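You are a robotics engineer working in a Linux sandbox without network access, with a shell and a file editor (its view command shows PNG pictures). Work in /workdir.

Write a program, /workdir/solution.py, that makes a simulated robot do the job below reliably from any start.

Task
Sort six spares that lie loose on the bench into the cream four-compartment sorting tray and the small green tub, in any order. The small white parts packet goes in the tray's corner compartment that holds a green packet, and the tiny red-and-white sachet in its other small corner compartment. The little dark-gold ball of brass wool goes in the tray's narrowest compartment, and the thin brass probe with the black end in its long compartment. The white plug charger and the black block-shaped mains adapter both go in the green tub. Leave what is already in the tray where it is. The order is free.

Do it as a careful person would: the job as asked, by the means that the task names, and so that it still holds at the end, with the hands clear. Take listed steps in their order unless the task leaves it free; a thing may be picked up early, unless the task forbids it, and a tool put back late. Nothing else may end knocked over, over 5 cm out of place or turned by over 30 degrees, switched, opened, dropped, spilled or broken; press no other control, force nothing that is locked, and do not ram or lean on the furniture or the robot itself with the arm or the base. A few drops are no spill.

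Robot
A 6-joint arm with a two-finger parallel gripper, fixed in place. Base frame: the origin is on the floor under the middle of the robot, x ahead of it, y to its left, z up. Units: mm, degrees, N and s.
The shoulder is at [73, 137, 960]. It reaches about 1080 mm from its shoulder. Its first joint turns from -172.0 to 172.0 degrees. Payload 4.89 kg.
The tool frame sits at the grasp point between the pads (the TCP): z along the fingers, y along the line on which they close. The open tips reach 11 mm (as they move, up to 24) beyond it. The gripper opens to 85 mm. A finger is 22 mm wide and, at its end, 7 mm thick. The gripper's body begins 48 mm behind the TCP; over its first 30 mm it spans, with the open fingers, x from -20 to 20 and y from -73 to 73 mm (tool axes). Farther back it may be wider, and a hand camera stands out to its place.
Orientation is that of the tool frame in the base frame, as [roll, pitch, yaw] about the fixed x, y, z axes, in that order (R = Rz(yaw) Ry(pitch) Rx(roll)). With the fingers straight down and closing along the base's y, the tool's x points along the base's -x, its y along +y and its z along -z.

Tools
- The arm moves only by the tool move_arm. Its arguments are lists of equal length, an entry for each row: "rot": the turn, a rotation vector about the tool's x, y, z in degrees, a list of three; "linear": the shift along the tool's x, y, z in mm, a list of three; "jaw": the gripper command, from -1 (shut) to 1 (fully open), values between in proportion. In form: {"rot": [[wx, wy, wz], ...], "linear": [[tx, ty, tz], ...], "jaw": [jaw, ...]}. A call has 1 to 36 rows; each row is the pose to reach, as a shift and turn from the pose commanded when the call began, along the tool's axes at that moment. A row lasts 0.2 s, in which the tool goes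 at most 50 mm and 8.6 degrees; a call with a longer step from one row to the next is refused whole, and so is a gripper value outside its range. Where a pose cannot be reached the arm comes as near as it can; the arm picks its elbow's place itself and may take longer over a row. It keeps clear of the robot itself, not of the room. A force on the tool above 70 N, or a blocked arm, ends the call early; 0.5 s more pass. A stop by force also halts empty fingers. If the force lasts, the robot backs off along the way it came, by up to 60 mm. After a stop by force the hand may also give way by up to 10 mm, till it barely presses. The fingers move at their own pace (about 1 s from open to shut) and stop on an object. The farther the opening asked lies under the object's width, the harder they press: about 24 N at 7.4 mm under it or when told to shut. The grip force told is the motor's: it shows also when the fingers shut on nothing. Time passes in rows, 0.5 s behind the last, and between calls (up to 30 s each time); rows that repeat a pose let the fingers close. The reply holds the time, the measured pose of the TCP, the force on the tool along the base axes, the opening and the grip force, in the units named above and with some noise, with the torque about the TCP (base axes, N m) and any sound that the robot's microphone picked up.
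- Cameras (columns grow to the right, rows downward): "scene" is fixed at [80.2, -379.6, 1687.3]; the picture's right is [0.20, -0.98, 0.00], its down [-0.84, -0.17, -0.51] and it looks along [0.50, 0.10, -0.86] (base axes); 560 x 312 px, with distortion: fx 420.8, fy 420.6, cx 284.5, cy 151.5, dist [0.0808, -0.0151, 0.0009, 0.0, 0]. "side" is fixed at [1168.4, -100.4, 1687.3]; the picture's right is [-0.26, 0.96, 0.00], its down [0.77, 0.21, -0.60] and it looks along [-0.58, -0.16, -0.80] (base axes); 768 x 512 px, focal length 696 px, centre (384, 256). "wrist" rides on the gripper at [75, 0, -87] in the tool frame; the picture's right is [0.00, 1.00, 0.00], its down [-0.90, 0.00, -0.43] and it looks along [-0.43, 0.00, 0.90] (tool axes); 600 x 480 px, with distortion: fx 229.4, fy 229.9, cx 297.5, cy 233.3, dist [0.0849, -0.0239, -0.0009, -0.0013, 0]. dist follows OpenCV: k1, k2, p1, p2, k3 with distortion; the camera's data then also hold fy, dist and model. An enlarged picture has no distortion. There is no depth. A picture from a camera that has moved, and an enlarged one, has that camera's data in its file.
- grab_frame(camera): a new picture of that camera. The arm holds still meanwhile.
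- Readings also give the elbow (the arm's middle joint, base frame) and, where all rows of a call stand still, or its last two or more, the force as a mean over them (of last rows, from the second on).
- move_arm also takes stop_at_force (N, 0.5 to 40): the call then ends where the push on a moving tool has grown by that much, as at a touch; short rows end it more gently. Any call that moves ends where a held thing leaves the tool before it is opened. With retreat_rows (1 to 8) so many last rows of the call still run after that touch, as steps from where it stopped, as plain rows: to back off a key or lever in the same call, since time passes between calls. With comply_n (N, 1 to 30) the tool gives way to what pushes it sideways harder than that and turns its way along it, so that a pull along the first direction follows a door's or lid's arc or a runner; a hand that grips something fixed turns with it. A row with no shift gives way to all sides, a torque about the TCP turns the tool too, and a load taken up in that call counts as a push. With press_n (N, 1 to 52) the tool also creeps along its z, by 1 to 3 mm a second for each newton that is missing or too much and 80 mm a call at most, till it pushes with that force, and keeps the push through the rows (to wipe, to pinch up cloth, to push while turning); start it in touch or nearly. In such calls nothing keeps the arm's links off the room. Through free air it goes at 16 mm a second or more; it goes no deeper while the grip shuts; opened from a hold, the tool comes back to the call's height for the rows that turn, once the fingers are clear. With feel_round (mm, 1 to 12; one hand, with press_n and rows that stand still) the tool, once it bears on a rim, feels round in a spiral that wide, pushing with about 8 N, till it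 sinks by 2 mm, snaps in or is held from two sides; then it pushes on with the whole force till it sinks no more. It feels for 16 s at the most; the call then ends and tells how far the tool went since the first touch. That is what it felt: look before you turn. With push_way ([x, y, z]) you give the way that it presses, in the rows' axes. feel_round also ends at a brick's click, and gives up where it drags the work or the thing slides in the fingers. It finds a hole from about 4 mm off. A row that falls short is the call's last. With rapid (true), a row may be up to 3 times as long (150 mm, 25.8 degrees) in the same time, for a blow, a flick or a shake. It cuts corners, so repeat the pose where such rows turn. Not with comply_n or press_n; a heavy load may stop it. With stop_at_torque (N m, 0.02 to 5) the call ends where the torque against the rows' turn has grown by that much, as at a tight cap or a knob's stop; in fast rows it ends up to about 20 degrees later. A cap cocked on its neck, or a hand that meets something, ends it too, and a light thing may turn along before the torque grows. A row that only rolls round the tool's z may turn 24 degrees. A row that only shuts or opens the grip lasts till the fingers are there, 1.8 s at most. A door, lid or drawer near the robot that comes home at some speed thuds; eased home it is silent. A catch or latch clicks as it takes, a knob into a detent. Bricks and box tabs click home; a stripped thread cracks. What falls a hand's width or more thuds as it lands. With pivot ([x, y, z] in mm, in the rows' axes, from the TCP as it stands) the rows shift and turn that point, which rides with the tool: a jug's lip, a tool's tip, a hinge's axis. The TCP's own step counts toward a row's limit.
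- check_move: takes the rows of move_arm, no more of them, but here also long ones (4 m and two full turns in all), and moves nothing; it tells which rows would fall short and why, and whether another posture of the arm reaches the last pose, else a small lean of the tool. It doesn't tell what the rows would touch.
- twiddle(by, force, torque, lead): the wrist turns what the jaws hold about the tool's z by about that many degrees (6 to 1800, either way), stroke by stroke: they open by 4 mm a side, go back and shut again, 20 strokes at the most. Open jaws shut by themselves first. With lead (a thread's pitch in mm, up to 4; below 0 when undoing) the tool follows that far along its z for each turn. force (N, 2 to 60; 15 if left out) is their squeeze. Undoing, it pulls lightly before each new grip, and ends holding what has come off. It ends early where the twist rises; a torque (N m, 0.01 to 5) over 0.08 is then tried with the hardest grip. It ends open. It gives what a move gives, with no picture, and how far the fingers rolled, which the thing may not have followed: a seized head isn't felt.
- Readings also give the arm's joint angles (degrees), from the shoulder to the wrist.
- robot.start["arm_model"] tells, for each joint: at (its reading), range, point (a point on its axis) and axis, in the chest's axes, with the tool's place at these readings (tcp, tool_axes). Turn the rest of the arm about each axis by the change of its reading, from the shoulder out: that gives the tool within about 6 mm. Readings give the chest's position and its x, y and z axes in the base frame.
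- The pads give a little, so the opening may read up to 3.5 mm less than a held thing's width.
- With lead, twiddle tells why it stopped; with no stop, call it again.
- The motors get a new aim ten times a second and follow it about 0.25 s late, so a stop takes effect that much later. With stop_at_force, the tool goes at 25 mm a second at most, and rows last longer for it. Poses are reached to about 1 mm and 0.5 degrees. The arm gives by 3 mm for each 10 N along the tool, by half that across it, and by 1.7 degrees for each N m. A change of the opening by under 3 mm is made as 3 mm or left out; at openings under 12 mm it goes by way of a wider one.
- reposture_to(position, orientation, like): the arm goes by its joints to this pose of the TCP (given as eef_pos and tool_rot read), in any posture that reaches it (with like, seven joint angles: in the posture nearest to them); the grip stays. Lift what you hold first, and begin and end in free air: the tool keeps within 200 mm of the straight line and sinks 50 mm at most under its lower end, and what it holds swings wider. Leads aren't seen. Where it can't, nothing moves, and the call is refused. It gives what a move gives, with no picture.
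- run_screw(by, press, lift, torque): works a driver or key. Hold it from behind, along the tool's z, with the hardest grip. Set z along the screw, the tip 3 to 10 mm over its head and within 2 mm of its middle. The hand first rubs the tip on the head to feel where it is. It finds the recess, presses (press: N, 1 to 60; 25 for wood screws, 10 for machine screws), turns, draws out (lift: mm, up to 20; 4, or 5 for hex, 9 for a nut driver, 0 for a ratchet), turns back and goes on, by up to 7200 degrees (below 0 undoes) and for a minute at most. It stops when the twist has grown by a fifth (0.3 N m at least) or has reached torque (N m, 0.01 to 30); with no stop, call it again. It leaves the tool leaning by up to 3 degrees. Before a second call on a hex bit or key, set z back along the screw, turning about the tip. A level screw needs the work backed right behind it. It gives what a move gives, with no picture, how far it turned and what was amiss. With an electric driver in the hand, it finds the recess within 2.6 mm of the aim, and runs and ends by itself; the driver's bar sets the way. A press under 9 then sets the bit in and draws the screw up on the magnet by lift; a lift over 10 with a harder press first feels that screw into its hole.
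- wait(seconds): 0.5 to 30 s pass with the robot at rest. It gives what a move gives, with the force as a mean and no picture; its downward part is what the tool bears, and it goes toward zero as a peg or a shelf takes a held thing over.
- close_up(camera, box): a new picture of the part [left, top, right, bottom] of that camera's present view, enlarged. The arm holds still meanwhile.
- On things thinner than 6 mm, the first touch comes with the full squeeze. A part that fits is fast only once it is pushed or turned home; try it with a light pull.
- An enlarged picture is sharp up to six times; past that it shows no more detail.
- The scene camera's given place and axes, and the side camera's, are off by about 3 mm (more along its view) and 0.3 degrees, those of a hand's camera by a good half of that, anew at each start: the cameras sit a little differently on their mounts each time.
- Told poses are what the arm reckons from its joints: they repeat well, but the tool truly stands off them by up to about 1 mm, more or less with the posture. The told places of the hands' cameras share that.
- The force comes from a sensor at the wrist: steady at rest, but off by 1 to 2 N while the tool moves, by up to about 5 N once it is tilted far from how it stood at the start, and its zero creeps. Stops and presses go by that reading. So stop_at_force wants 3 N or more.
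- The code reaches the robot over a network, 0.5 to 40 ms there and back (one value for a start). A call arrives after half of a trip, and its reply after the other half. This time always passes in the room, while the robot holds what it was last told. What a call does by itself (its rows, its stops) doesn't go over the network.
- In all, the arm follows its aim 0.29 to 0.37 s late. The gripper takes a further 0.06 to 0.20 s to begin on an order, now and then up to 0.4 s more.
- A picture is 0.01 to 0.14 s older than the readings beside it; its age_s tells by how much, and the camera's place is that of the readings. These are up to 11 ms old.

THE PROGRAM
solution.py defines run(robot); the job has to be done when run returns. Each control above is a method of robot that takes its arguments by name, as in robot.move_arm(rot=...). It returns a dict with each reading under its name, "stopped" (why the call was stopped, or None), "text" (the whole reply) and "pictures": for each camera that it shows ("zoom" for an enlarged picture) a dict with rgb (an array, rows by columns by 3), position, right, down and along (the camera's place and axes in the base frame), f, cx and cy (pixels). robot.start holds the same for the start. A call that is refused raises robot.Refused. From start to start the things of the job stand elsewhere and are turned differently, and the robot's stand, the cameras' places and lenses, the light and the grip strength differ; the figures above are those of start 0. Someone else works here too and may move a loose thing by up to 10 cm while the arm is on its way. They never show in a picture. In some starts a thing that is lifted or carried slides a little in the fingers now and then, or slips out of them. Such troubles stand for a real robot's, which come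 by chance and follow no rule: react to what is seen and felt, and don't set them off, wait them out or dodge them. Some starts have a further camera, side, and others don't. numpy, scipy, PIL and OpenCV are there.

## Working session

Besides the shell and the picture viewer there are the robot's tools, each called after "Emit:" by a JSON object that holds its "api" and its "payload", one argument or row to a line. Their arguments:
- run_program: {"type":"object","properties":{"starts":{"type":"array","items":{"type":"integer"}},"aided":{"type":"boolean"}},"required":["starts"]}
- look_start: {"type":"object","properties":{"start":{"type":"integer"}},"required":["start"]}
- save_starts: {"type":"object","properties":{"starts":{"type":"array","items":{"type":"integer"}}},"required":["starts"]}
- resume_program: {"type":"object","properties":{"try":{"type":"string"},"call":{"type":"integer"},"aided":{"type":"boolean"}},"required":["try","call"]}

Start 0 reads:
clock: 0.0
eef_pos: [593.4, 84.0, 1052.8]
tool_rot: [-180.0, -0.1, 179.9]
ft_force: [0.0, 0.0, 0.0]
moment: [0.0, 0.0, 0.0]
finger_gap: 85.1
finger_force: 0.0
joint angles: [-5.4, 5.6, 0.0, 97.4, 102.9, 90.1, -5.3]
elbow: [102.0, 3.1, 1383.0]
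chest position: [0.0, 0.0, 959.9]
chest axes: [[1.0, 0.0002, 0.0], [-0.0002, 1.0, 0.0], [0.0, 0.0, 1.0]]
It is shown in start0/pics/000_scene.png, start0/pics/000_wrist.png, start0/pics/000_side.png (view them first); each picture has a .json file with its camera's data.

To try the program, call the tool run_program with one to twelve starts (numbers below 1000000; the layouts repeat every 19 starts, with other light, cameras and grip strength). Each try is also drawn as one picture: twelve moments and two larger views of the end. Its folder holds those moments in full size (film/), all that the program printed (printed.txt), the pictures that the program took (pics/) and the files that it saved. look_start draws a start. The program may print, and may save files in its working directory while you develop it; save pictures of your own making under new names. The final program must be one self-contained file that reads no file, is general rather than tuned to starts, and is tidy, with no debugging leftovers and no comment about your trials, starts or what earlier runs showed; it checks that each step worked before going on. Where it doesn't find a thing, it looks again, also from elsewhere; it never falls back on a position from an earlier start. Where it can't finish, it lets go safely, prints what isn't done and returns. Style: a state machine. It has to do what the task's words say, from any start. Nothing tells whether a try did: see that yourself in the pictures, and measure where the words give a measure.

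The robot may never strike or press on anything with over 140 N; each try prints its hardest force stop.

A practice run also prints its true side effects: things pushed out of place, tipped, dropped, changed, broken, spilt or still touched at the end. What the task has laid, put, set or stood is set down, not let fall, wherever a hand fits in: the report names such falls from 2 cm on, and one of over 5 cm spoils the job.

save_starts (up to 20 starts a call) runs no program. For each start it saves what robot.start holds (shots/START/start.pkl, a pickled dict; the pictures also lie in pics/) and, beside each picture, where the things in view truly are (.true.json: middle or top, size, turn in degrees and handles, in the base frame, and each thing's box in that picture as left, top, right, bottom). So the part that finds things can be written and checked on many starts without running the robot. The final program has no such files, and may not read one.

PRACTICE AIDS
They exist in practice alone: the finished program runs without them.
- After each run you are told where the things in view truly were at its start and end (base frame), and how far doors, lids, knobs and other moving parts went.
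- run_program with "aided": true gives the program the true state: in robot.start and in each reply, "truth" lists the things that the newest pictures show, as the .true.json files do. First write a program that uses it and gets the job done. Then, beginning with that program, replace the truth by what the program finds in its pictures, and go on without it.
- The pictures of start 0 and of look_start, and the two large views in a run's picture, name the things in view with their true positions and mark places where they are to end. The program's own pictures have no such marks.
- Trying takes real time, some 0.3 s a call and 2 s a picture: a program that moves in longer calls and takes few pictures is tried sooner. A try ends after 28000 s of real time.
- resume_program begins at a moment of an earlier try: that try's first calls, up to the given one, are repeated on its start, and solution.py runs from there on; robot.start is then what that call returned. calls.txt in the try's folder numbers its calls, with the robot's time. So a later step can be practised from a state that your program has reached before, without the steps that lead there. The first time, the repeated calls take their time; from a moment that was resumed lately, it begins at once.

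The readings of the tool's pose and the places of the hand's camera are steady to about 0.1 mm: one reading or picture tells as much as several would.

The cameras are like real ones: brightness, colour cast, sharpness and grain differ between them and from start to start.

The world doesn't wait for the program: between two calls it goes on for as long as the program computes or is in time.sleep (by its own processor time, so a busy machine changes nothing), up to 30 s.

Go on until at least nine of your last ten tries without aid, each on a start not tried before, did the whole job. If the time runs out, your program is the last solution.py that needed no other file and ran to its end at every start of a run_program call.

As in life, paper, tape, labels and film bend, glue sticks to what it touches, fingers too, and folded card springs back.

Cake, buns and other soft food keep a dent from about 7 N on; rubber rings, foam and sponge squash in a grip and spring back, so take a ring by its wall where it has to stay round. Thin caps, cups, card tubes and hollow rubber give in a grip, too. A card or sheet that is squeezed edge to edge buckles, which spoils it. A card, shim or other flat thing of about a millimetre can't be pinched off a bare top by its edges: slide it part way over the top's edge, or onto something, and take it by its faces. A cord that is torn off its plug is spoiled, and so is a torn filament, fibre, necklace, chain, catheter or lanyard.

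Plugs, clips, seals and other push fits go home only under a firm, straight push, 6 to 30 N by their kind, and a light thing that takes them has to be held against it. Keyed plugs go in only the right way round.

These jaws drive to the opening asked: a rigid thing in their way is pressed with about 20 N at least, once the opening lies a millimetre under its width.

```bash
cd /workdir; ls -laR . | head -50; cat start0/pics/*.json; nproc; free -g; python3 -V; pip list 2>/dev/null
```

```text
.:
total 16
drwxr-xr-x  4 agent agent 4096 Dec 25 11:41 .
drwxr-xr-x 22 root  root  4096 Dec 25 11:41 ..
drwxr-xr-x  2 agent agent 4096 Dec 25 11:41 pics
drwxr-xr-x  3 agent agent 4096 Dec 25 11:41 start0

./pics:
total 8
drwxr-xr-x 2 agent agent 4096 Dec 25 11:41 .
drwxr-xr-x 4 agent agent 4096 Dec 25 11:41 ..

./start0:
total 12
drwxr-xr-x 3 agent agent 4096 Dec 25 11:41 .
drwxr-xr-x 4 agent agent 4096 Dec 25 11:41 ..
drwxr-xr-x 2 agent agent 4096 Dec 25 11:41 pics

./start0/pics:
total 1296
drwxr-xr-x 2 agent agent   4096 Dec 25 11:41 .
drwxr-xr-x 3 agent agent   4096 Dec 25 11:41 ..
-rw-r--r-- 1 agent agent    271 Jan  1  1970 000_scene.json
-rw-r--r-- 1 agent agent 264798 Jan  1  1970 000_scene.png
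-rw-r--r-- 1 agent agent    196 Jan  1  1970 000_side.json
-rw-r--r-- 1 agent agent 636538 Jan  1  1970 000_side.png
-rw-r--r-- 1 agent agent    274 Jan  1  1970 000_wrist.json
-rw-r--r-- 1 agent agent 401171 Jan  1  1970 000_wrist.png
{"position": [80.2, -379.6, 1687.3], "right": [0.2034, -0.9791, 0.0], "down": [-0.8408, -0.1747, -0.5124], "along": [0.5017, 0.1042, -0.8587], "f": 420.8, "cx": 284.5, "cy": 151.5, "fy": 420.6, "dist": [0.0808, -0.0151, 0.0009, 0.0, 0], "model": "radial", "age_s": 0.118}{"position": [1168.4, -100.4, 1687.3], "right": [-0.2647, 0.9643, 0.0], "down": [0.7734, 0.2123, -0.5973], "along": [-0.576, -0.1581, -0.802], "f": 696.1, "cx": 384.0, "cy": 256.0, "age_s": 0.129}{"position": [517.7, 83.9, 1140.3], "right": [0.0013, 1.0, -0.0009], "down": [0.9026, -0.0008, 0.4305], "along": [0.4305, -0.0013, -0.9026], "f": 229.4, "cx": 297.5, "cy": 233.3, "fy": 229.9, "dist": [0.0849, -0.0239, -0.0009, -0.0013, 0], "model": "radial", "age_s": 0.121}2
               total        used        free      shared  buff/cache   available
Mem:               3           0           3           0           0           3
Swap:              0           0           0
Python 3.13.15
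```

View /workdir/start0/pics/000_scene.png

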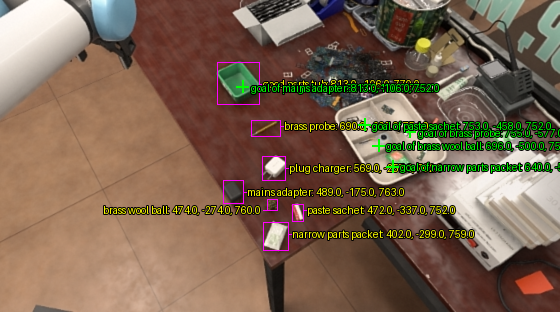

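View /workdir/start0/pics/000_wrist.png

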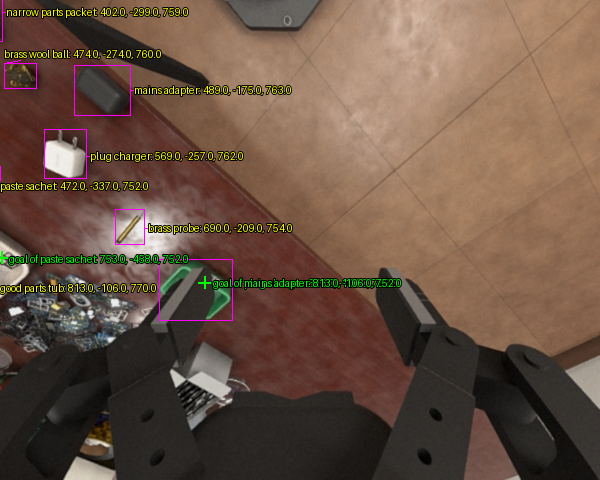

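View /workdir/start0/pics/000_side.png

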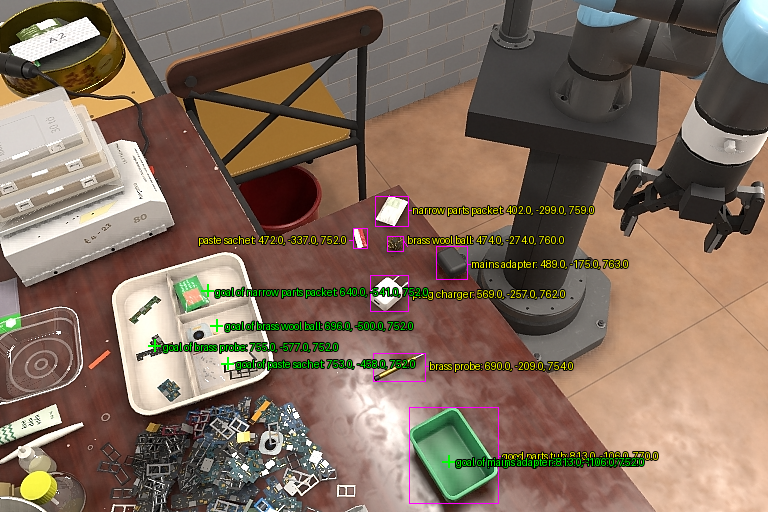

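Emit:
{"api": "save_starts", "payload": {
  "starts": [0,1,2,3,4,5,6,7,8,9,10,11,12,13,14,15,16,17,18]
}}

```text
shots/0: start.pkl, pics/000_scene.true.json, pics/000_wrist.true.json, pics/000_side.true.json
shots/1: start.pkl, pics/000_scene.true.json, pics/000_wrist.true.json, pics/000_side.true.json
shots/2: start.pkl, pics/000_scene.true.json, pics/000_wrist.true.json, pics/000_side.true.json
shots/3: start.pkl, pics/000_scene.true.json, pics/000_wrist.true.json, pics/000_side.true.json
shots/4: start.pkl, pics/000_scene.true.json, pics/000_wrist.true.json, pics/000_side.true.json
shots/5: start.pkl, pics/000_scene.true.json, pics/000_wrist.true.json, pics/000_side.true.json
shots/6: start.pkl, pics/000_scene.true.json, pics/000_wrist.true.json, pics/000_side.true.json
shots/7: start.pkl, pics/000_scene.true.json, pics/000_wrist.true.json, pics/000_side.true.json
shots/8: start.pkl, pics/000_scene.true.json, pics/000_wrist.true.json, pics/000_side.true.json
shots/9: start.pkl, pics/000_scene.true.json, pics/000_wrist.true.json, pics/000_side.true.json
shots/10: start.pkl, pics/000_scene.true.json, pics/000_wrist.true.json, pics/000_side.true.json
shots/11: start.pkl, pics/000_scene.true.json, pics/000_wrist.true.json, pics/000_side.true.json
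shots/12: start.pkl, pics/000_scene.true.json, pics/000_wrist.true.json, pics/000_side.true.json
shots/13: start.pkl, pics/000_scene.true.json, pics/000_wrist.true.json, pics/000_side.true.json
shots/14: start.pkl, pics/000_scene.true.json, pics/000_wrist.true.json, pics/000_side.true.json
shots/15: start.pkl, pics/000_scene.true.json, pics/000_wrist.true.json, pics/000_side.true.json
shots/16: start.pkl, pics/000_scene.true.json, pics/000_wrist.true.json, pics/000_side.true.json
shots/17: start.pkl, pics/000_scene.true.json, pics/000_wrist.true.json, pics/000_side.true.json
shots/18: start.pkl, pics/000_scene.true.json, pics/000_wrist.true.json, pics/000_side.true.json
```

```bash
cd /workdir; ls -R shots | head -40; python3 -c "
import numpy, scipy, cv2, PIL; print(numpy.__version__, scipy.__version__, cv2.__version__, PIL.__version__)"; python3 -c "import torch" ; python3 -c "import sklearn"; python3 -c "import matplotlib"; which gcc g++ cc
```

```text
shots:
0
1
10
11
12
13
14
15
16
17
18
2
3
4
5
6
7
8
9

shots/0:
pics
start.pkl

shots/0/pics:
000_scene.json
000_scene.png
000_scene.true.json
000_side.json
000_side.png
000_side.true.json
000_wrist.json
000_wrist.png
000_wrist.true.json

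shots/1:
pics
start.pkl

2.3.5 1.16.1 4.12.0 12.3.0Traceback (most recent call last):
  File "<string>", line 1, in <module>
    import torch
ModuleNotFoundError: No module named 'torch'
Traceback (most recent call last):
  File "<string>", line 1, in <module>
    import sklearn
ModuleNotFoundError: No module named 'sklearn'
Traceback (most recent call last):
  File "<string>", line 1, in <module>
    import matplotlib
ModuleNotFoundError: No module named 'matplotlib'
which: no gcc in (/usr/local/sbin:/usr/local/bin:/usr/sbin:/usr/bin:/sbin:/bin)
which: no g++ in (/usr/local/sbin:/usr/local/bin:/usr/sbin:/usr/bin:/sbin:/bin)
which: no cc in (/usr/local/sbin:/usr/local/bin:/usr/sbin:/usr/bin:/sbin:/bin)
```

```bash
cd /workdir; cat shots/0/pics/000_scene.true.json; echo; cat shots/0/pics/000_side.true.json; echo; python3 -c "
import pickle
d=pickle.load(open('shots/0/start.pkl','rb'))
for k,v in d.items():
    if k=='pictures':
        for c,p in v.items(): print(c,{a:(b if a!='rgb' else b.shape) for a,b in p.items()})
    else: print(k,repr(v))
"
```

```text
{"time_s": 0.0, "things": [{"name": "plug charger", "centre": [569.0, -257.0, 762.0], "size": [62.0, 36.0, 24.0], "yaw": 151.0, "tilt": 0, "foot_top_z": [750.0, 774.0], "box": [262, 156, 285, 180]}, {"name": "green tub", "top": [813.0, -106.0, 752.0], "size": [84.0, 54.0], "yaw": -135.0}, {"name": "mains adapter", "centre": [489.0, -175.0, 763.0], "size": [50.0, 35.0, 26.0], "yaw": -136.0, "tilt": 0, "foot_top_z": [750.0, 776.0], "box": [223, 180, 243, 203]}, {"name": "brass wool ball", "centre": [474.0, -274.0, 760.0], "size": [21.0, 21.0, 21.0], "yaw": -133.0, "tilt": 0, "foot_top_z": [750.0, 771.0], "box": [267, 199, 277, 210]}, {"name": "front middle compartment", "top": [696.0, -500.0, 752.0], "size": [46.0, 103.0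], "yaw": -144.0}, {"name": "brass probe", "centre": [690.0, -209.0, 754.0], "size": [8.0, 8.0, 88.0], "yaw": -135.0, "tilt": 90, "foot_top_z": [748.0, 759.0], "box": [251, 120, 280, 136]}, {"name": "long back compartment", "top": [755.0, -577.0, 752.0], "size": [216.0, 71.0], "yaw": -144.0}, {"name": "paste sachet", "centre": [472.0, -337.0, 752.0], "size": [40.0, 16.0, 5.0], "yaw": 29.0, "tilt": 0, "foot_top_z": [750.0, 755.0], "box": [292, 204, 303, 221]}, {"name": "front left compartment", "top": [753.0, -458.0, 752.0], "size": [78.0, 103.0], "yaw": -144.0}, {"name": "narrow parts packet", "centre": [402.0, -299.0, 759.0], "size": [60.0, 36.0, 17.0], "yaw": -9.0, "tilt": 0, "foot_top_z": [750.0, 767.0], "box": [263, 222, 288, 250]}, {"name": "front right compartment", "top": [640.0, -541.0, 752.0], "size": [74.0, 103.0], "yaw": -144.0}, {"name": "good parts tub", "centre": [813.0, -106.0, 770.0], "size": [107.0, 77.0, 40.0], "yaw": -135.0, "tilt": 0, "foot_top_z": [750.0, 790.0], "box": [217, 62, 259, 104]}]}
{"time_s": 0.0, "things": [{"name": "plug charger", "centre": [569.0, -257.0, 762.0], "size": [62.0, 36.0, 24.0], "yaw": 151.0, "tilt": 0, "foot_top_z": [750.0, 774.0], "box": [370, 275, 408, 311]}, {"name": "green tub", "top": [813.0, -106.0, 752.0], "size": [84.0, 54.0], "yaw": -135.0}, {"name": "mains adapter", "centre": [489.0, -175.0, 763.0], "size": [50.0, 35.0, 26.0], "yaw": -136.0, "tilt": 0, "foot_top_z": [750.0, 776.0], "box": [436, 246, 467, 279]}, {"name": "brass wool ball", "centre": [474.0, -274.0, 760.0], "size": [21.0, 21.0, 21.0], "yaw": -133.0, "tilt": 0, "foot_top_z": [750.0, 771.0], "box": [387, 236, 403, 251]}, {"name": "front middle compartment", "top": [696.0, -500.0, 752.0], "size": [46.0, 103.0], "yaw": -144.0}, {"name": "brass probe", "centre":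 [690.0, -209.0, 754.0], "size": [8.0, 8.0, 88.0], "yaw": -135.0, "tilt": 90, "foot_top_z": [748.0, 759.0], "box": [373, 353, 425, 381]}, {"name": "long back compartment", "top": [755.0, -577.0, 752.0], "size": [216.0, 71.0], "yaw": -144.0}, {"name": "paste sachet", "centre": [472.0, -337.0, 752.0], "size": [40.0, 16.0, 5.0], "yaw": 29.0, "tilt": 0, "foot_top_z": [750.0, 755.0], "box": [353, 228, 367, 248]}, {"name": "front left compartment", "top": [753.0, -458.0, 752.0], "size": [78.0, 103.0], "yaw": -144.0}, {"name": "narrow parts packet", "centre": [402.0, -299.0, 759.0], "size": [60.0, 36.0, 17.0], "yaw": -9.0, "tilt": 0, "foot_top_z": [750.0, 767.0], "box": [375, 196, 408, 226]}, {"name": "front right compartment", "top": [640.0, -541.0, 752.0], "size": [74.0, 103.0], "yaw": -144.0}, {"name": "good parts tub", "centre": [813.0, -106.0, 770.0], "size": [107.0, 77.0, 40.0], "yaw": -135.0, "tilt": 0, "foot_top_z": [750.0, 790.0], "box": [409, 407, 498, 503]}]}
stopped None
text 'clock: 0.0\neef_pos: [593.4, 84.0, 1052.8]\ntool_rot: [-180.0, -0.1, 179.9]\nft_force: [0.0, 0.0, 0.0]\nmoment: [0.0, 0.0, 0.0]\nfinger_gap: 85.1\nfinger_force: 0.0\njoint angles: [-5.4, 5.6, 0.0, 97.4, 102.9, 90.1, -5.3]\nelbow: [102.0, 3.1, 1383.0]\nchest position: [0.0, 0.0, 959.9]\nchest axes: [[1.0, 0.0002, 0.0], [-0.0002, 1.0, 0.0], [0.0, 0.0, 1.0]]'
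clock 0.0
eef_pos [593.4, 84.0, 1052.8]
tool_rot [-180.0, -0.1, 179.9]
ft_force [0.0, 0.0, 0.0]
moment [0.0, 0.0, 0.0]
finger_gap 85.1
finger_force 0.0
joint angles [-5.4, 5.6, 0.0, 97.4, 102.9, 90.1, -5.3]
elbow [102.0, 3.1, 1383.0]
chest position [0.0, 0.0, 959.9]
chest axes [[1.0, 0.0002, 0.0], [-0.0002, 1.0, 0.0], [0.0, 0.0, 1.0]]
scene {'position': array([  80.2, -379.6, 1687.3]), 'right': array([ 0.2034, -0.9791,  0.    ]), 'down': array([-0.8408, -0.1747, -0.5124]), 'along': array([ 0.5017,  0.1042, -0.8587]), 'f': 420.8, 'cx': 284.5, 'cy': 151.5, 'fy': 420.6, 'dist': array([ 0.0808, -0.0151,  0.0009,  0.    ,  0.    ]), 'model': 'radial', 'age_s': 0.118, 'rgb': (312, 560, 3)}
wrist {'position': array([ 517.7,   83.9, 1140.3]), 'right': array([ 1.3e-03,  1.0e+00, -9.0e-04]), 'down': array([ 9.026e-01, -8.000e-04,  4.305e-01]), 'along': array([ 0.4305, -0.0013, -0.9026]), 'f': 229.4, 'cx': 297.5, 'cy': 233.3, 'fy': 229.9, 'dist': array([ 0.0849, -0.0239, -0.0009, -0.0013,  0.    ]), 'model': 'radial', 'age_s': 0.121, 'rgb': (480, 600, 3)}
side {'position': array([1168.4, -100.4, 1687.3]), 'right': array([-0.2647,  0.9643,  0.    ]), 'down': array([ 0.7734,  0.2123, -0.5973]), 'along': array([-0.576 , -0.1581, -0.802 ]), 'f': 696.1, 'cx': 384.0, 'cy': 256.0, 'age_s': 0.129, 'rgb': (512, 768, 3)}
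arm_model {'at': [-5.4, 5.61, 0.0, 97.39, 102.93, 90.05, -5.32], 'range': [[-170.0, 170.0], [-95.0, 112.0], [0.0, 0.0], [2.0, 164.0], [-66.0, 273.0], [-170.0, 170.0], [-175.0, 175.0]], 'point': [[60.0, 0.0, 0.0], [73.0, 137.4, 0.0], [73.0, 137.4, 0.0], [102.0, 3.1, 423.0], [482.3, -32.9, 334.8], [494.2, 93.6, 334.8], [593.7, 84.1, 234.7]], 'axis': [[0.0, 0.0, 1.0], [0.0941, 0.9956, 0.0], [0.0, 0.0, 0.0], [0.0941, 0.9956, 0.0], [-0.0941, -0.9956, 0.0], [-0.9956, 0.0941, 0.0012], [-0.0013, -0.0008, -1.0]], 'slides': [False, False, False, False, False, False, False], 'tcp': [593.5, 84.0, 92.7], 'tool_axes': [[-1.0, 0.0013, 0.0013], [0.0013, 1.0, -0.0008], [-0.0013, -0.0008, -1.0]]}
```

```bash
cd /workdir; python3 -c "
import pickle,cv2,numpy as np
for cam,(w,h),n in (('scene',(560,312),3),('side',(576,384),3),('wrist',(450,360),4)):
    ims=[]
    for s in range(19):
        d=pickle.load(open(f'shots/{s}/start.pkl','rb'))
        if cam in d['pictures']:
            im=cv2.resize(d['pictures'][cam]['rgb'][...,::-1],(w,h),interpolation=cv2.INTER_AREA)
        else: im=np.zeros((h,w,3),np.uint8)
        cv2.putText(im,str(s),(5,25),0,0.9,(0,255,255),2); ims.append(im)
    per=n*n if cam!='scene' else 12
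    for k in range(0,19,per):
        ch=ims[k:k+per]
        while len(ch)%n: ch.append(np.zeros((h,w,3),np.uint8))
        cv2.imwrite(f'/tmp/m_{cam}_{k//per}.png',np.vstack([np.hstack(ch[i:i+n]) for i in range(0,len(ch),n)]))
for s in range(19):
    d=pickle.load(open(f'shots/{s}/start.pkl','rb'))
    print(s,d['eef_pos'],d['tool_rot'],list(d['pictures']),d['pictures']['scene']['position'],d['pictures']['scene']['along'],d['pictures']['scene']['f'],d['pictures']['wrist']['f'], d.get('chest position'))
"; ls /tmp/m_*
```

```text
0 [593.4, 84.0, 1052.8] [-180.0, -0.1, 179.9] ['scene', 'wrist', 'side'] [  80.2 -379.6 1687.3] [ 0.5017  0.1042 -0.8587] 420.8 229.4 [0.0, 0.0, 959.9]
1 [558.5, -317.1, 1103.5] [-179.9, 0.0, 180.0] ['scene', 'wrist', 'side'] [ 900.3 -652.3 1664. ] [-0.2753  0.4382 -0.8557] 288.4 229.4 [0.1, 0.2, 960.0]
2 [536.4, 161.7, 1051.8] [179.8, -0.1, -179.9] ['scene', 'wrist', 'side'] [ 278.2 -757.6 1525.5] [ 0.3275  0.6035 -0.7271] 342.5 229.4 [-0.0, -0.1, 960.0]
3 [548.6, -115.4, 1109.2] [-180.0, 0.0, 180.0] ['scene', 'wrist', 'side'] [1230.3 -336.9 1613. ] [-0.6574  0.0942 -0.7476] 420.8 229.4 [-0.1, 0.0, 960.1]
4 [607.3, -20.2, 1079.0] [180.0, 0.0, 180.0] ['scene', 'wrist', 'side'] [ 280.5 -735.3 1565.2] [ 0.4143  0.5042 -0.7578] 397.6 229.4 [-0.0, 0.1, 960.0]
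5 [614.2, -124.9, 1098.4] [180.0, 0.0, 180.0] ['scene', 'wrist', 'side'] [ 256.9 -748.3 1533. ] [ 0.3204  0.5717 -0.7553] 379.1 229.4 [-0.1, -0.0, 959.9]
6 [324.5, -453.5, 1077.2] [-180.0, 0.0, -180.0] ['scene', 'wrist', 'side'] [1055.6 -103.  1666.1] [-0.5582 -0.1352 -0.8186] 360.1 229.4 [-0.1, -0.1, 960.0]
7 [307.9, -399.3, 1033.7] [-180.0, 0.0, 180.0] ['scene', 'wrist', 'side'] [ 561.8 -849.  1569.8] [-0.0478  0.6018 -0.7972] 293.1 229.4 [-0.0, 0.1, 960.2]
8 [504.0, -158.9, 1012.8] [-180.0, 0.0, 180.0] ['scene', 'wrist', 'side'] [ 966.5  340.7 1546.3] [-0.3708 -0.5818 -0.7239] 345.7 229.4 [-0.1, 0.1, 959.9]
9 [454.4, -237.3, 1065.8] [-180.0, 0.0, -180.0] ['scene', 'wrist', 'side'] [1249.6 -266.6 1613.9] [-0.6808  0.0354 -0.7317] 420.8 229.4 [-0.0, 0.0, 960.0]
10 [248.9, -558.1, 1040.0] [180.0, 0.0, -180.0] ['scene', 'wrist', 'side'] [1077.2  229.7 1529.6] [-0.5709 -0.4044 -0.7146] 297.2 229.4 [-0.0, -0.0, 960.1]
11 [218.1, -422.4, 1086.1] [180.0, 0.0, 180.0] ['scene', 'wrist', 'side'] [ 731.5 -883.3 1530.5] [-0.2514  0.5996 -0.7598] 287.5 229.4 [-0.1, -0.1, 960.0]
12 [491.2, 95.3, 1094.9] [180.0, 0.1, -180.0] ['scene', 'wrist', 'side'] [ 369.4 -846.  1470.5] [ 0.2345  0.6842 -0.6906] 349.5 229.4 [-0.0, 0.1, 960.0]
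13 [387.2, -253.2, 1069.2] [-180.0, 0.0, 179.9] ['scene', 'wrist', 'side'] [  362.9 -1017.5  1862.3] [ 0.1012  0.6217 -0.7767] 396.7 229.4 [-0.0, -0.1, 960.0]
14 [545.9, 107.4, 1103.1] [180.0, -0.1, -179.9] ['scene', 'wrist', 'side'] [ 779.1 -915.4 1498. ] [-0.1336  0.662  -0.7375] 307.3 229.4 [-0.0, -0.0, 960.2]
15 [572.4, -189.8, 1027.0] [180.0, 0.0, 180.0] ['scene', 'wrist', 'side'] [ 801.2  572.  1476.1] [-0.2976 -0.7074 -0.6411] 359.9 229.4 [0.1, 0.2, 960.0]
16 [560.3, -16.4, 1078.5] [180.0, 0.0, -180.0] ['scene', 'wrist', 'side'] [ 844.2 -680.  1666.1] [-0.2226  0.4548 -0.8623] 286.5 229.4 [0.1, 0.0, 960.1]
17 [349.7, -500.0, 1071.6] [179.9, 0.0, -180.0] ['scene', 'wrist', 'side'] [ 495.9 -804.9 1618.6] [ 0.0763  0.5705 -0.8178] 305.9 229.4 [-0.0, -0.0, 960.1]
18 [339.1, -518.0, 1057.9] [-180.0, 0.0, 179.9] ['scene', 'wrist', 'side'] [ 682.3 -833.3 1584.3] [-0.1719  0.5615 -0.8094] 286.9 229.4 [-0.2, -0.0, 960.1]
/tmp/m_scene_0.png
/tmp/m_scene_1.png
/tmp/m_side_0.png
/tmp/m_side_1.png
/tmp/m_side_2.png
/tmp/m_wrist_0.png
/tmp/m_wrist_1.png
```

View /tmp/m_scene_0.png

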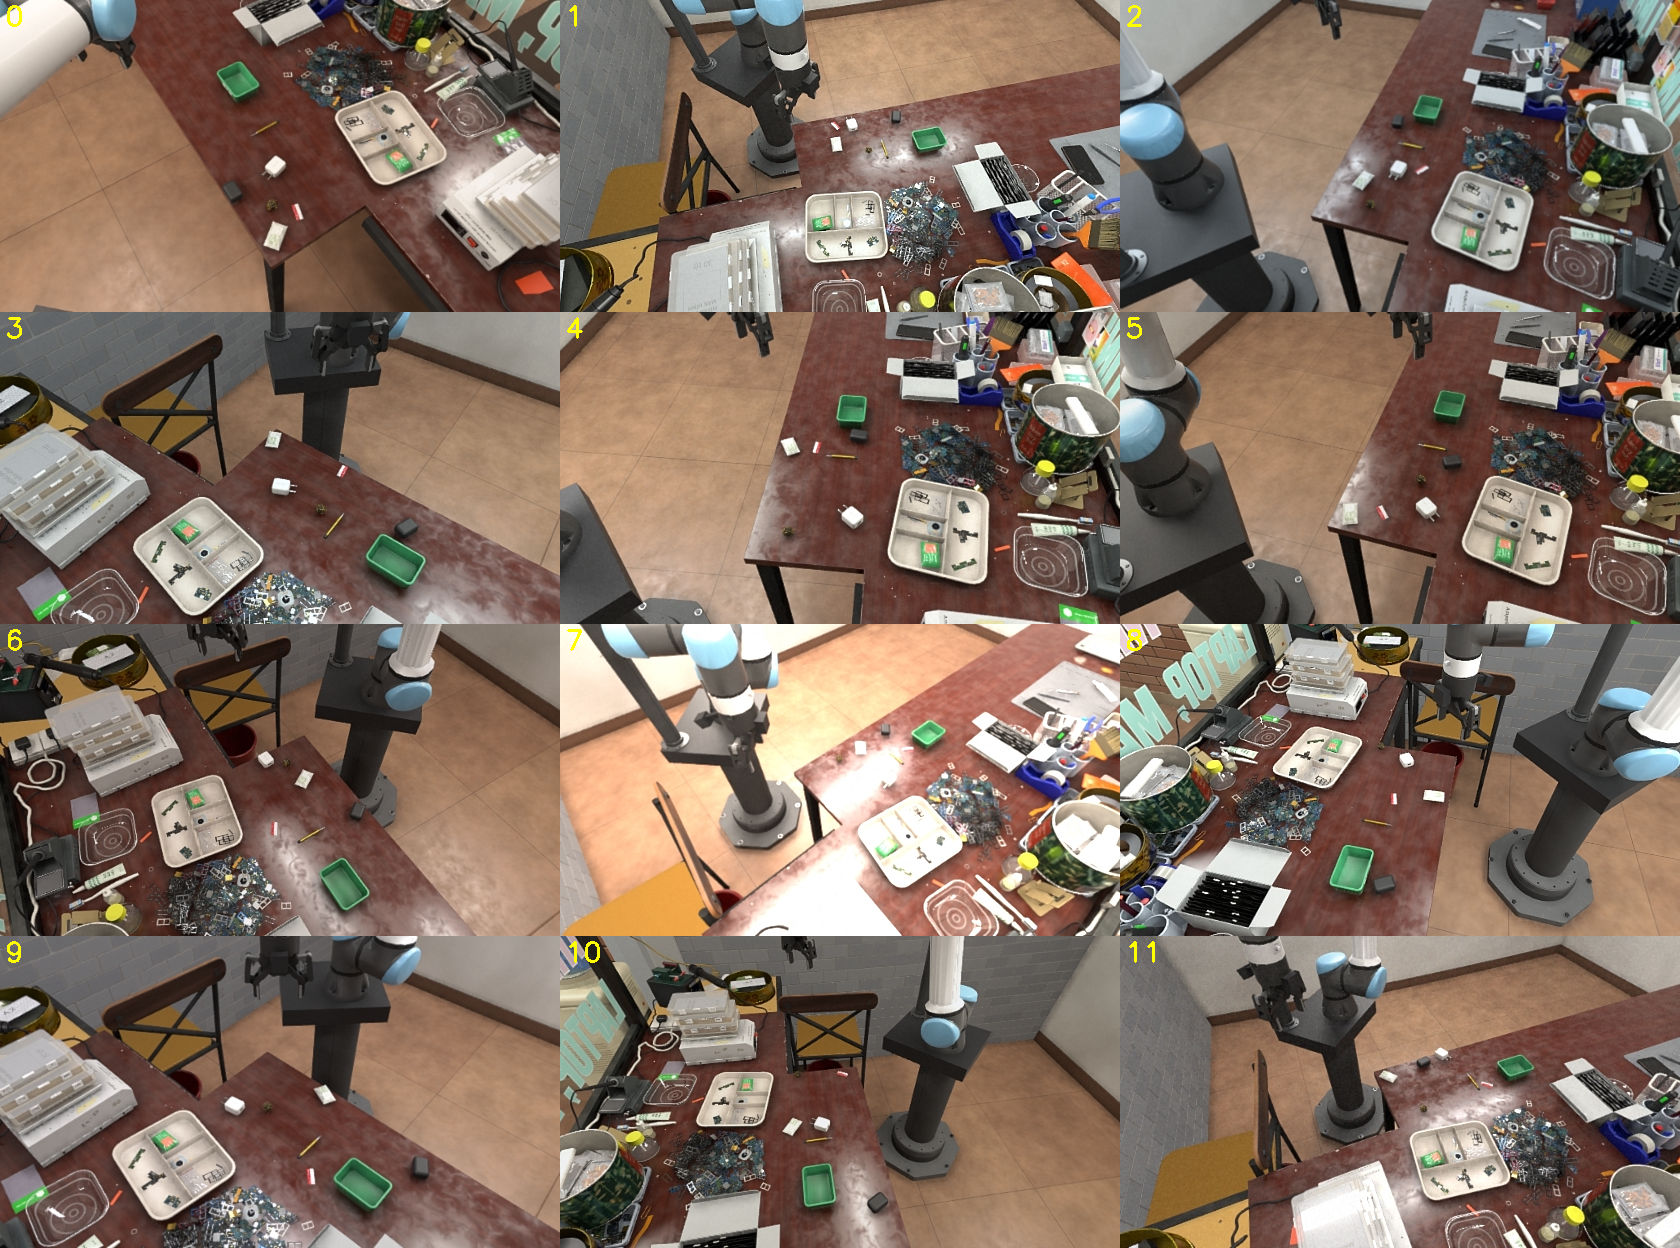

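View /tmp/m_side_0.png

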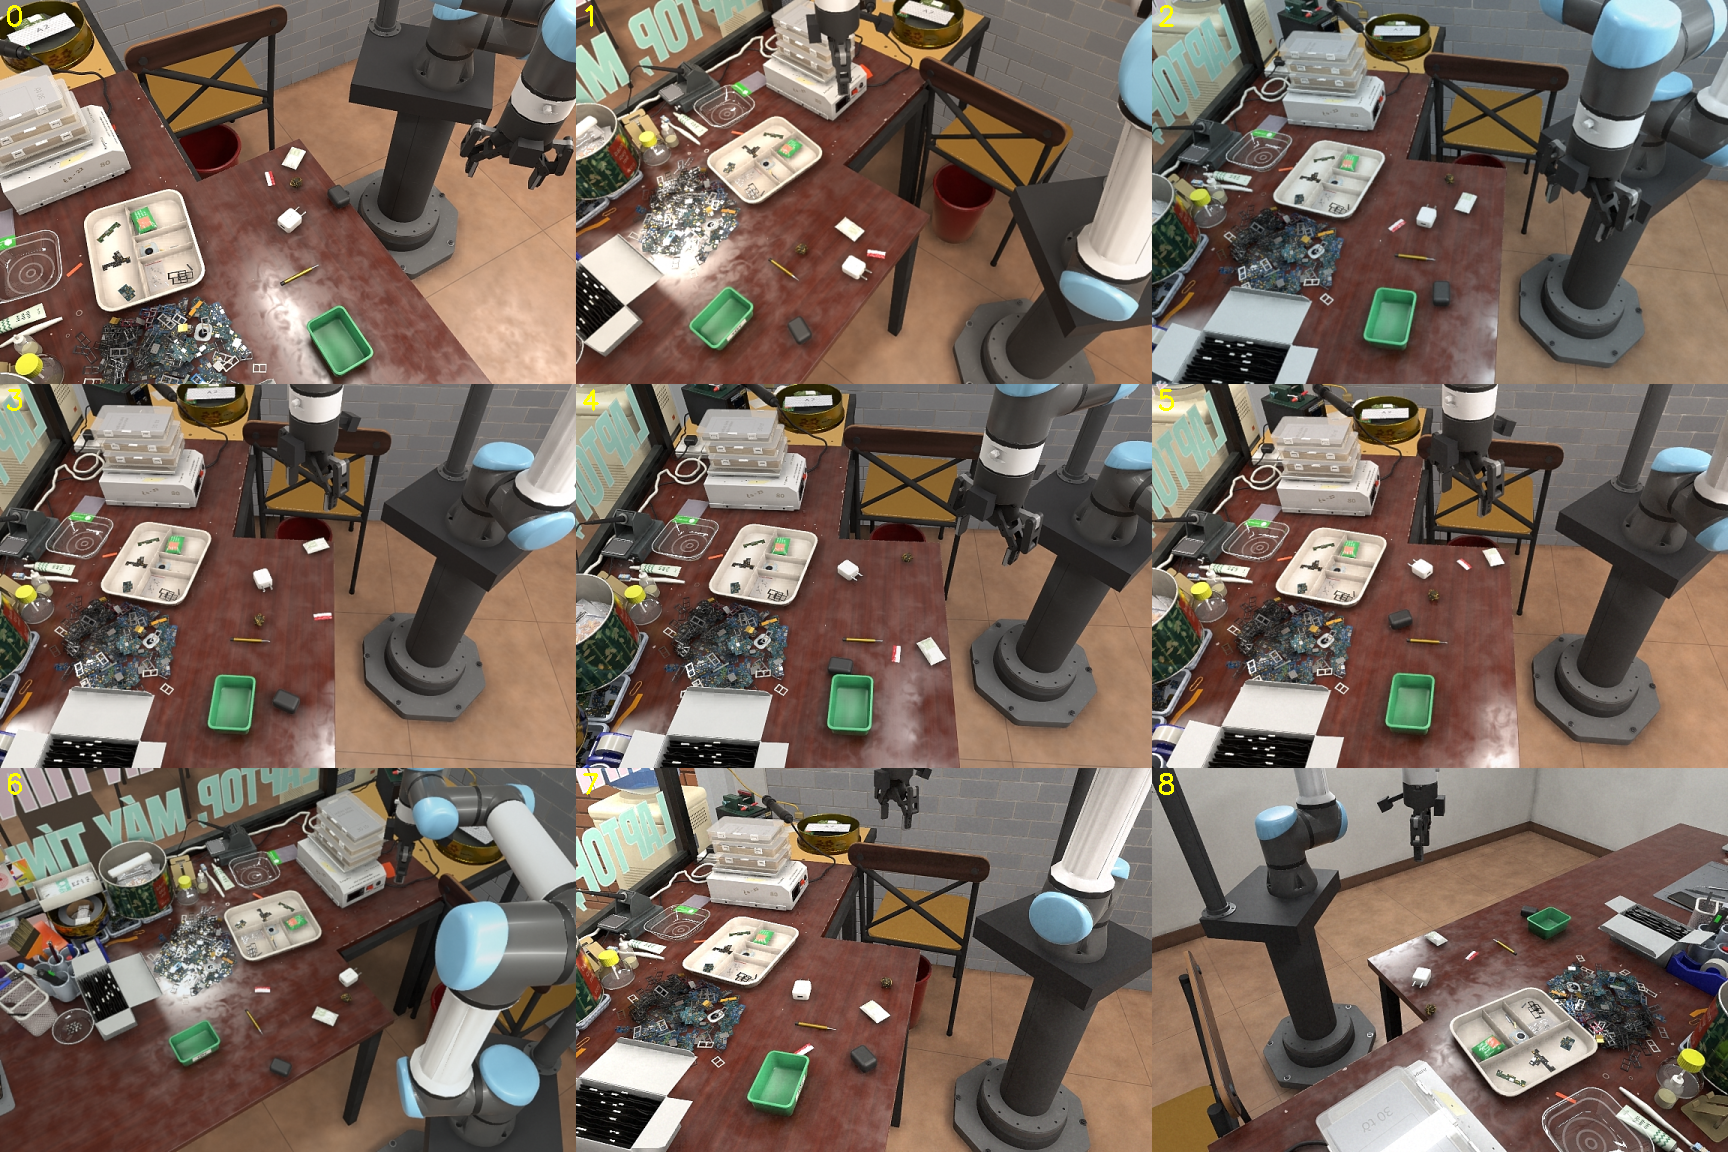

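View /tmp/m_wrist_0.png

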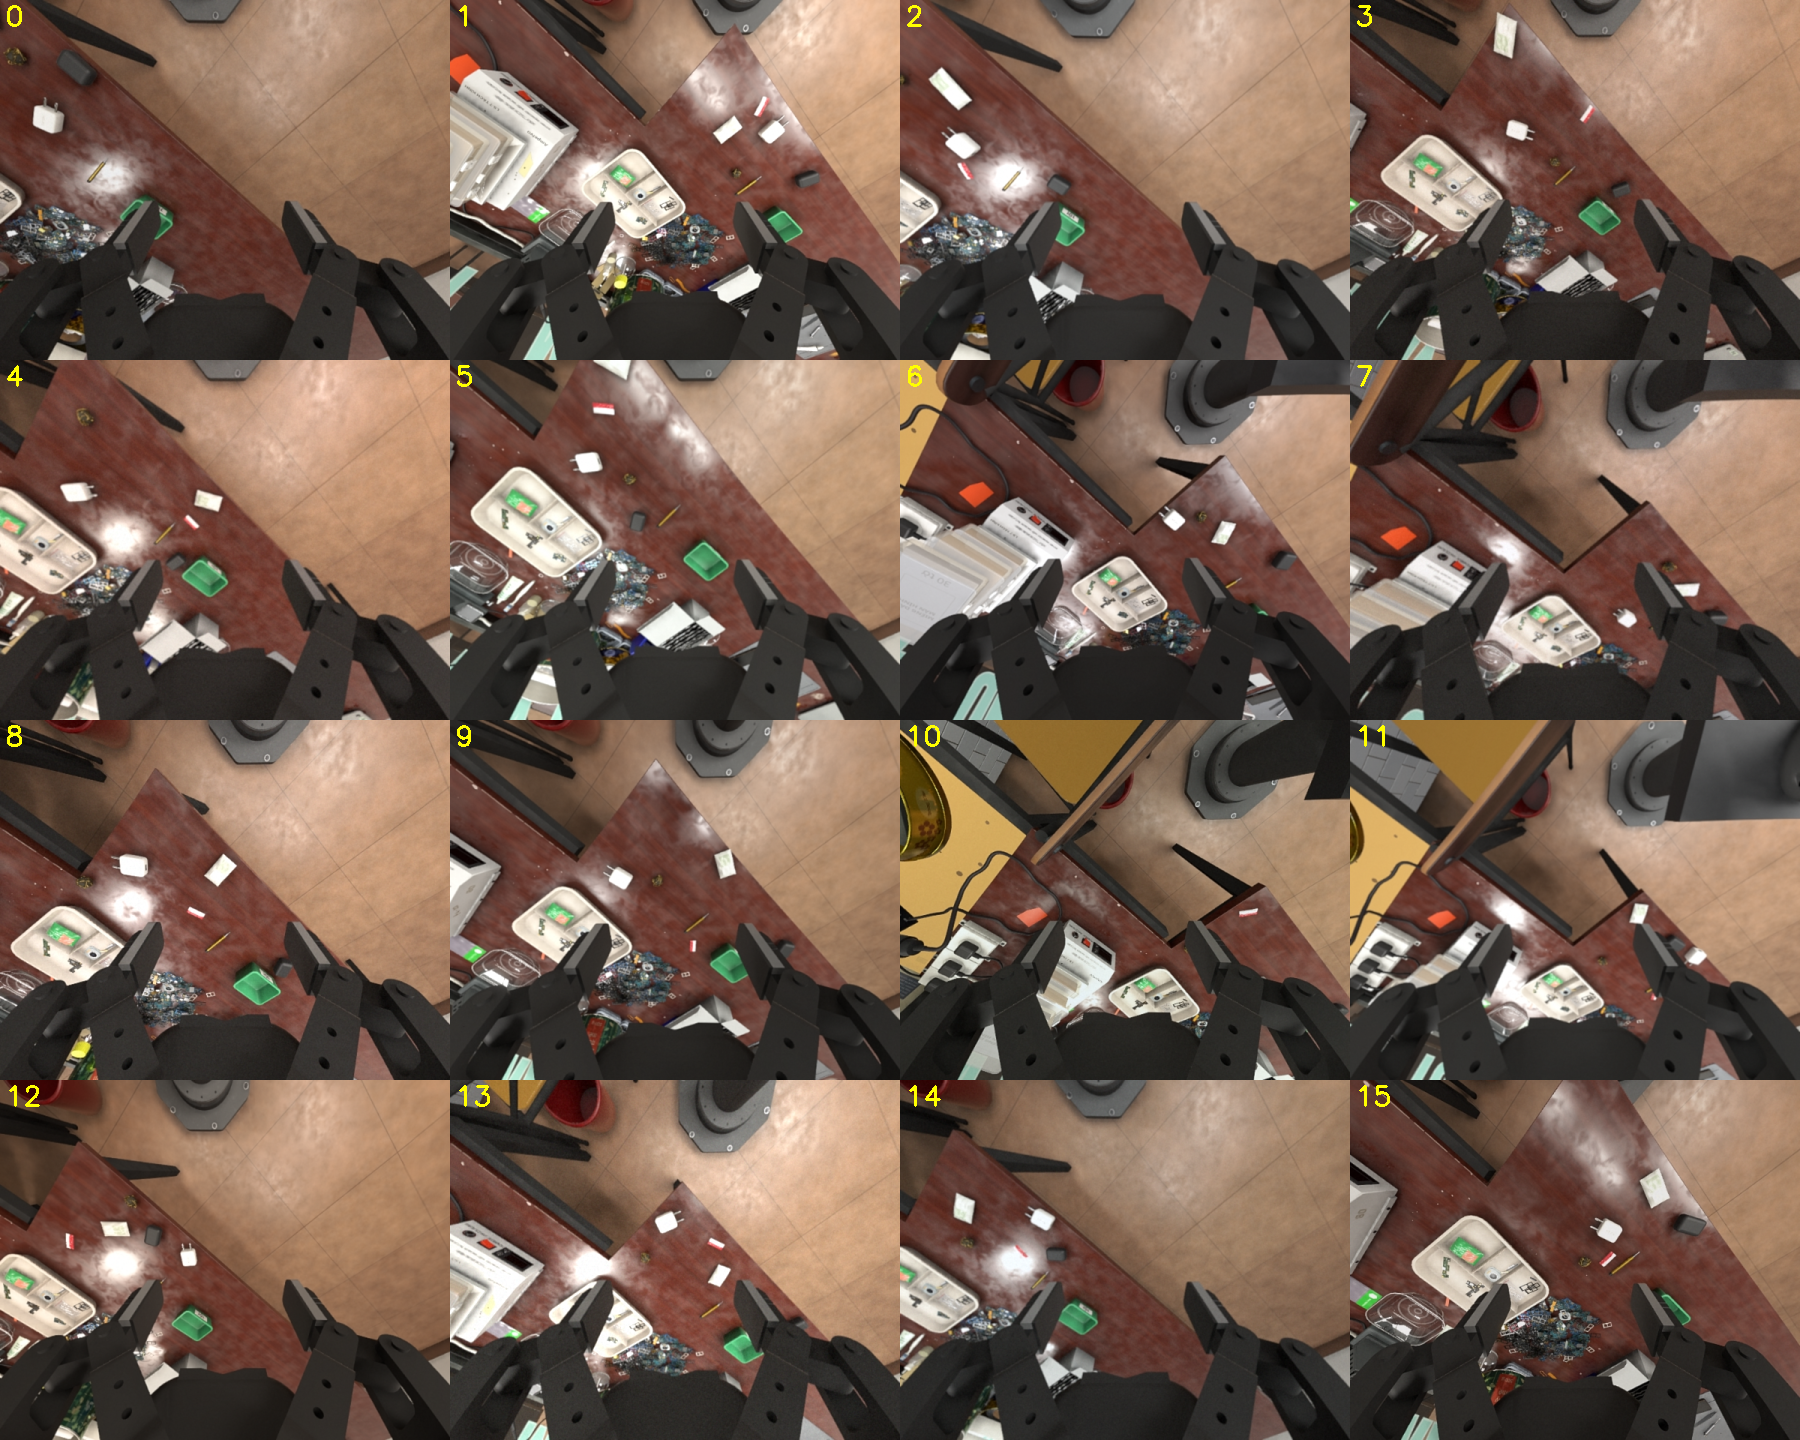

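```bash
cd /workdir; cat > tr.py <<'E'
import json,glob
def truth(s):
    T={}
    for f in glob.glob(f'/workdir/shots/{s}/pics/*.true.json'):
        for t in json.load(open(f))['things']: T[t['name']]=t
    return T
E
python3 -c "
from tr import truth
names=sorted({n for s in range(19) for n in truth(s)})
for n in names:
    print(n)
    for s in range(19):
        t=truth(s).get(n)
        if t: print('  ',s,*[int(v) for v in t.get('centre',t.get('top'))],'|',*[int(v) for v in t['size']],'|',int(t['yaw']),t.get('tilt',''))
"
```

```text
SIM tray
   9 730 -401 755 | 30 15 2 | -65 13
   15 754 -287 755 | 30 15 2 | -65 13
antenna strip
   1 738 -372 753 | 42 3 2 | -60 0
   15 703 -337 753 | 42 3 2 | -60 0
bottom storage box front latchTraceback (most recent call last):
  File "<string>", line 8, in <module>
    if t: print('  ',s,*[int(v) for v in t.get('centre',t.get('top'))],'|',*[int(v) for v in t['size']],'|',int(t['yaw']),t.get('tilt',''))
                                                                                             ~^^^^^^^^
KeyError: 'size'
```

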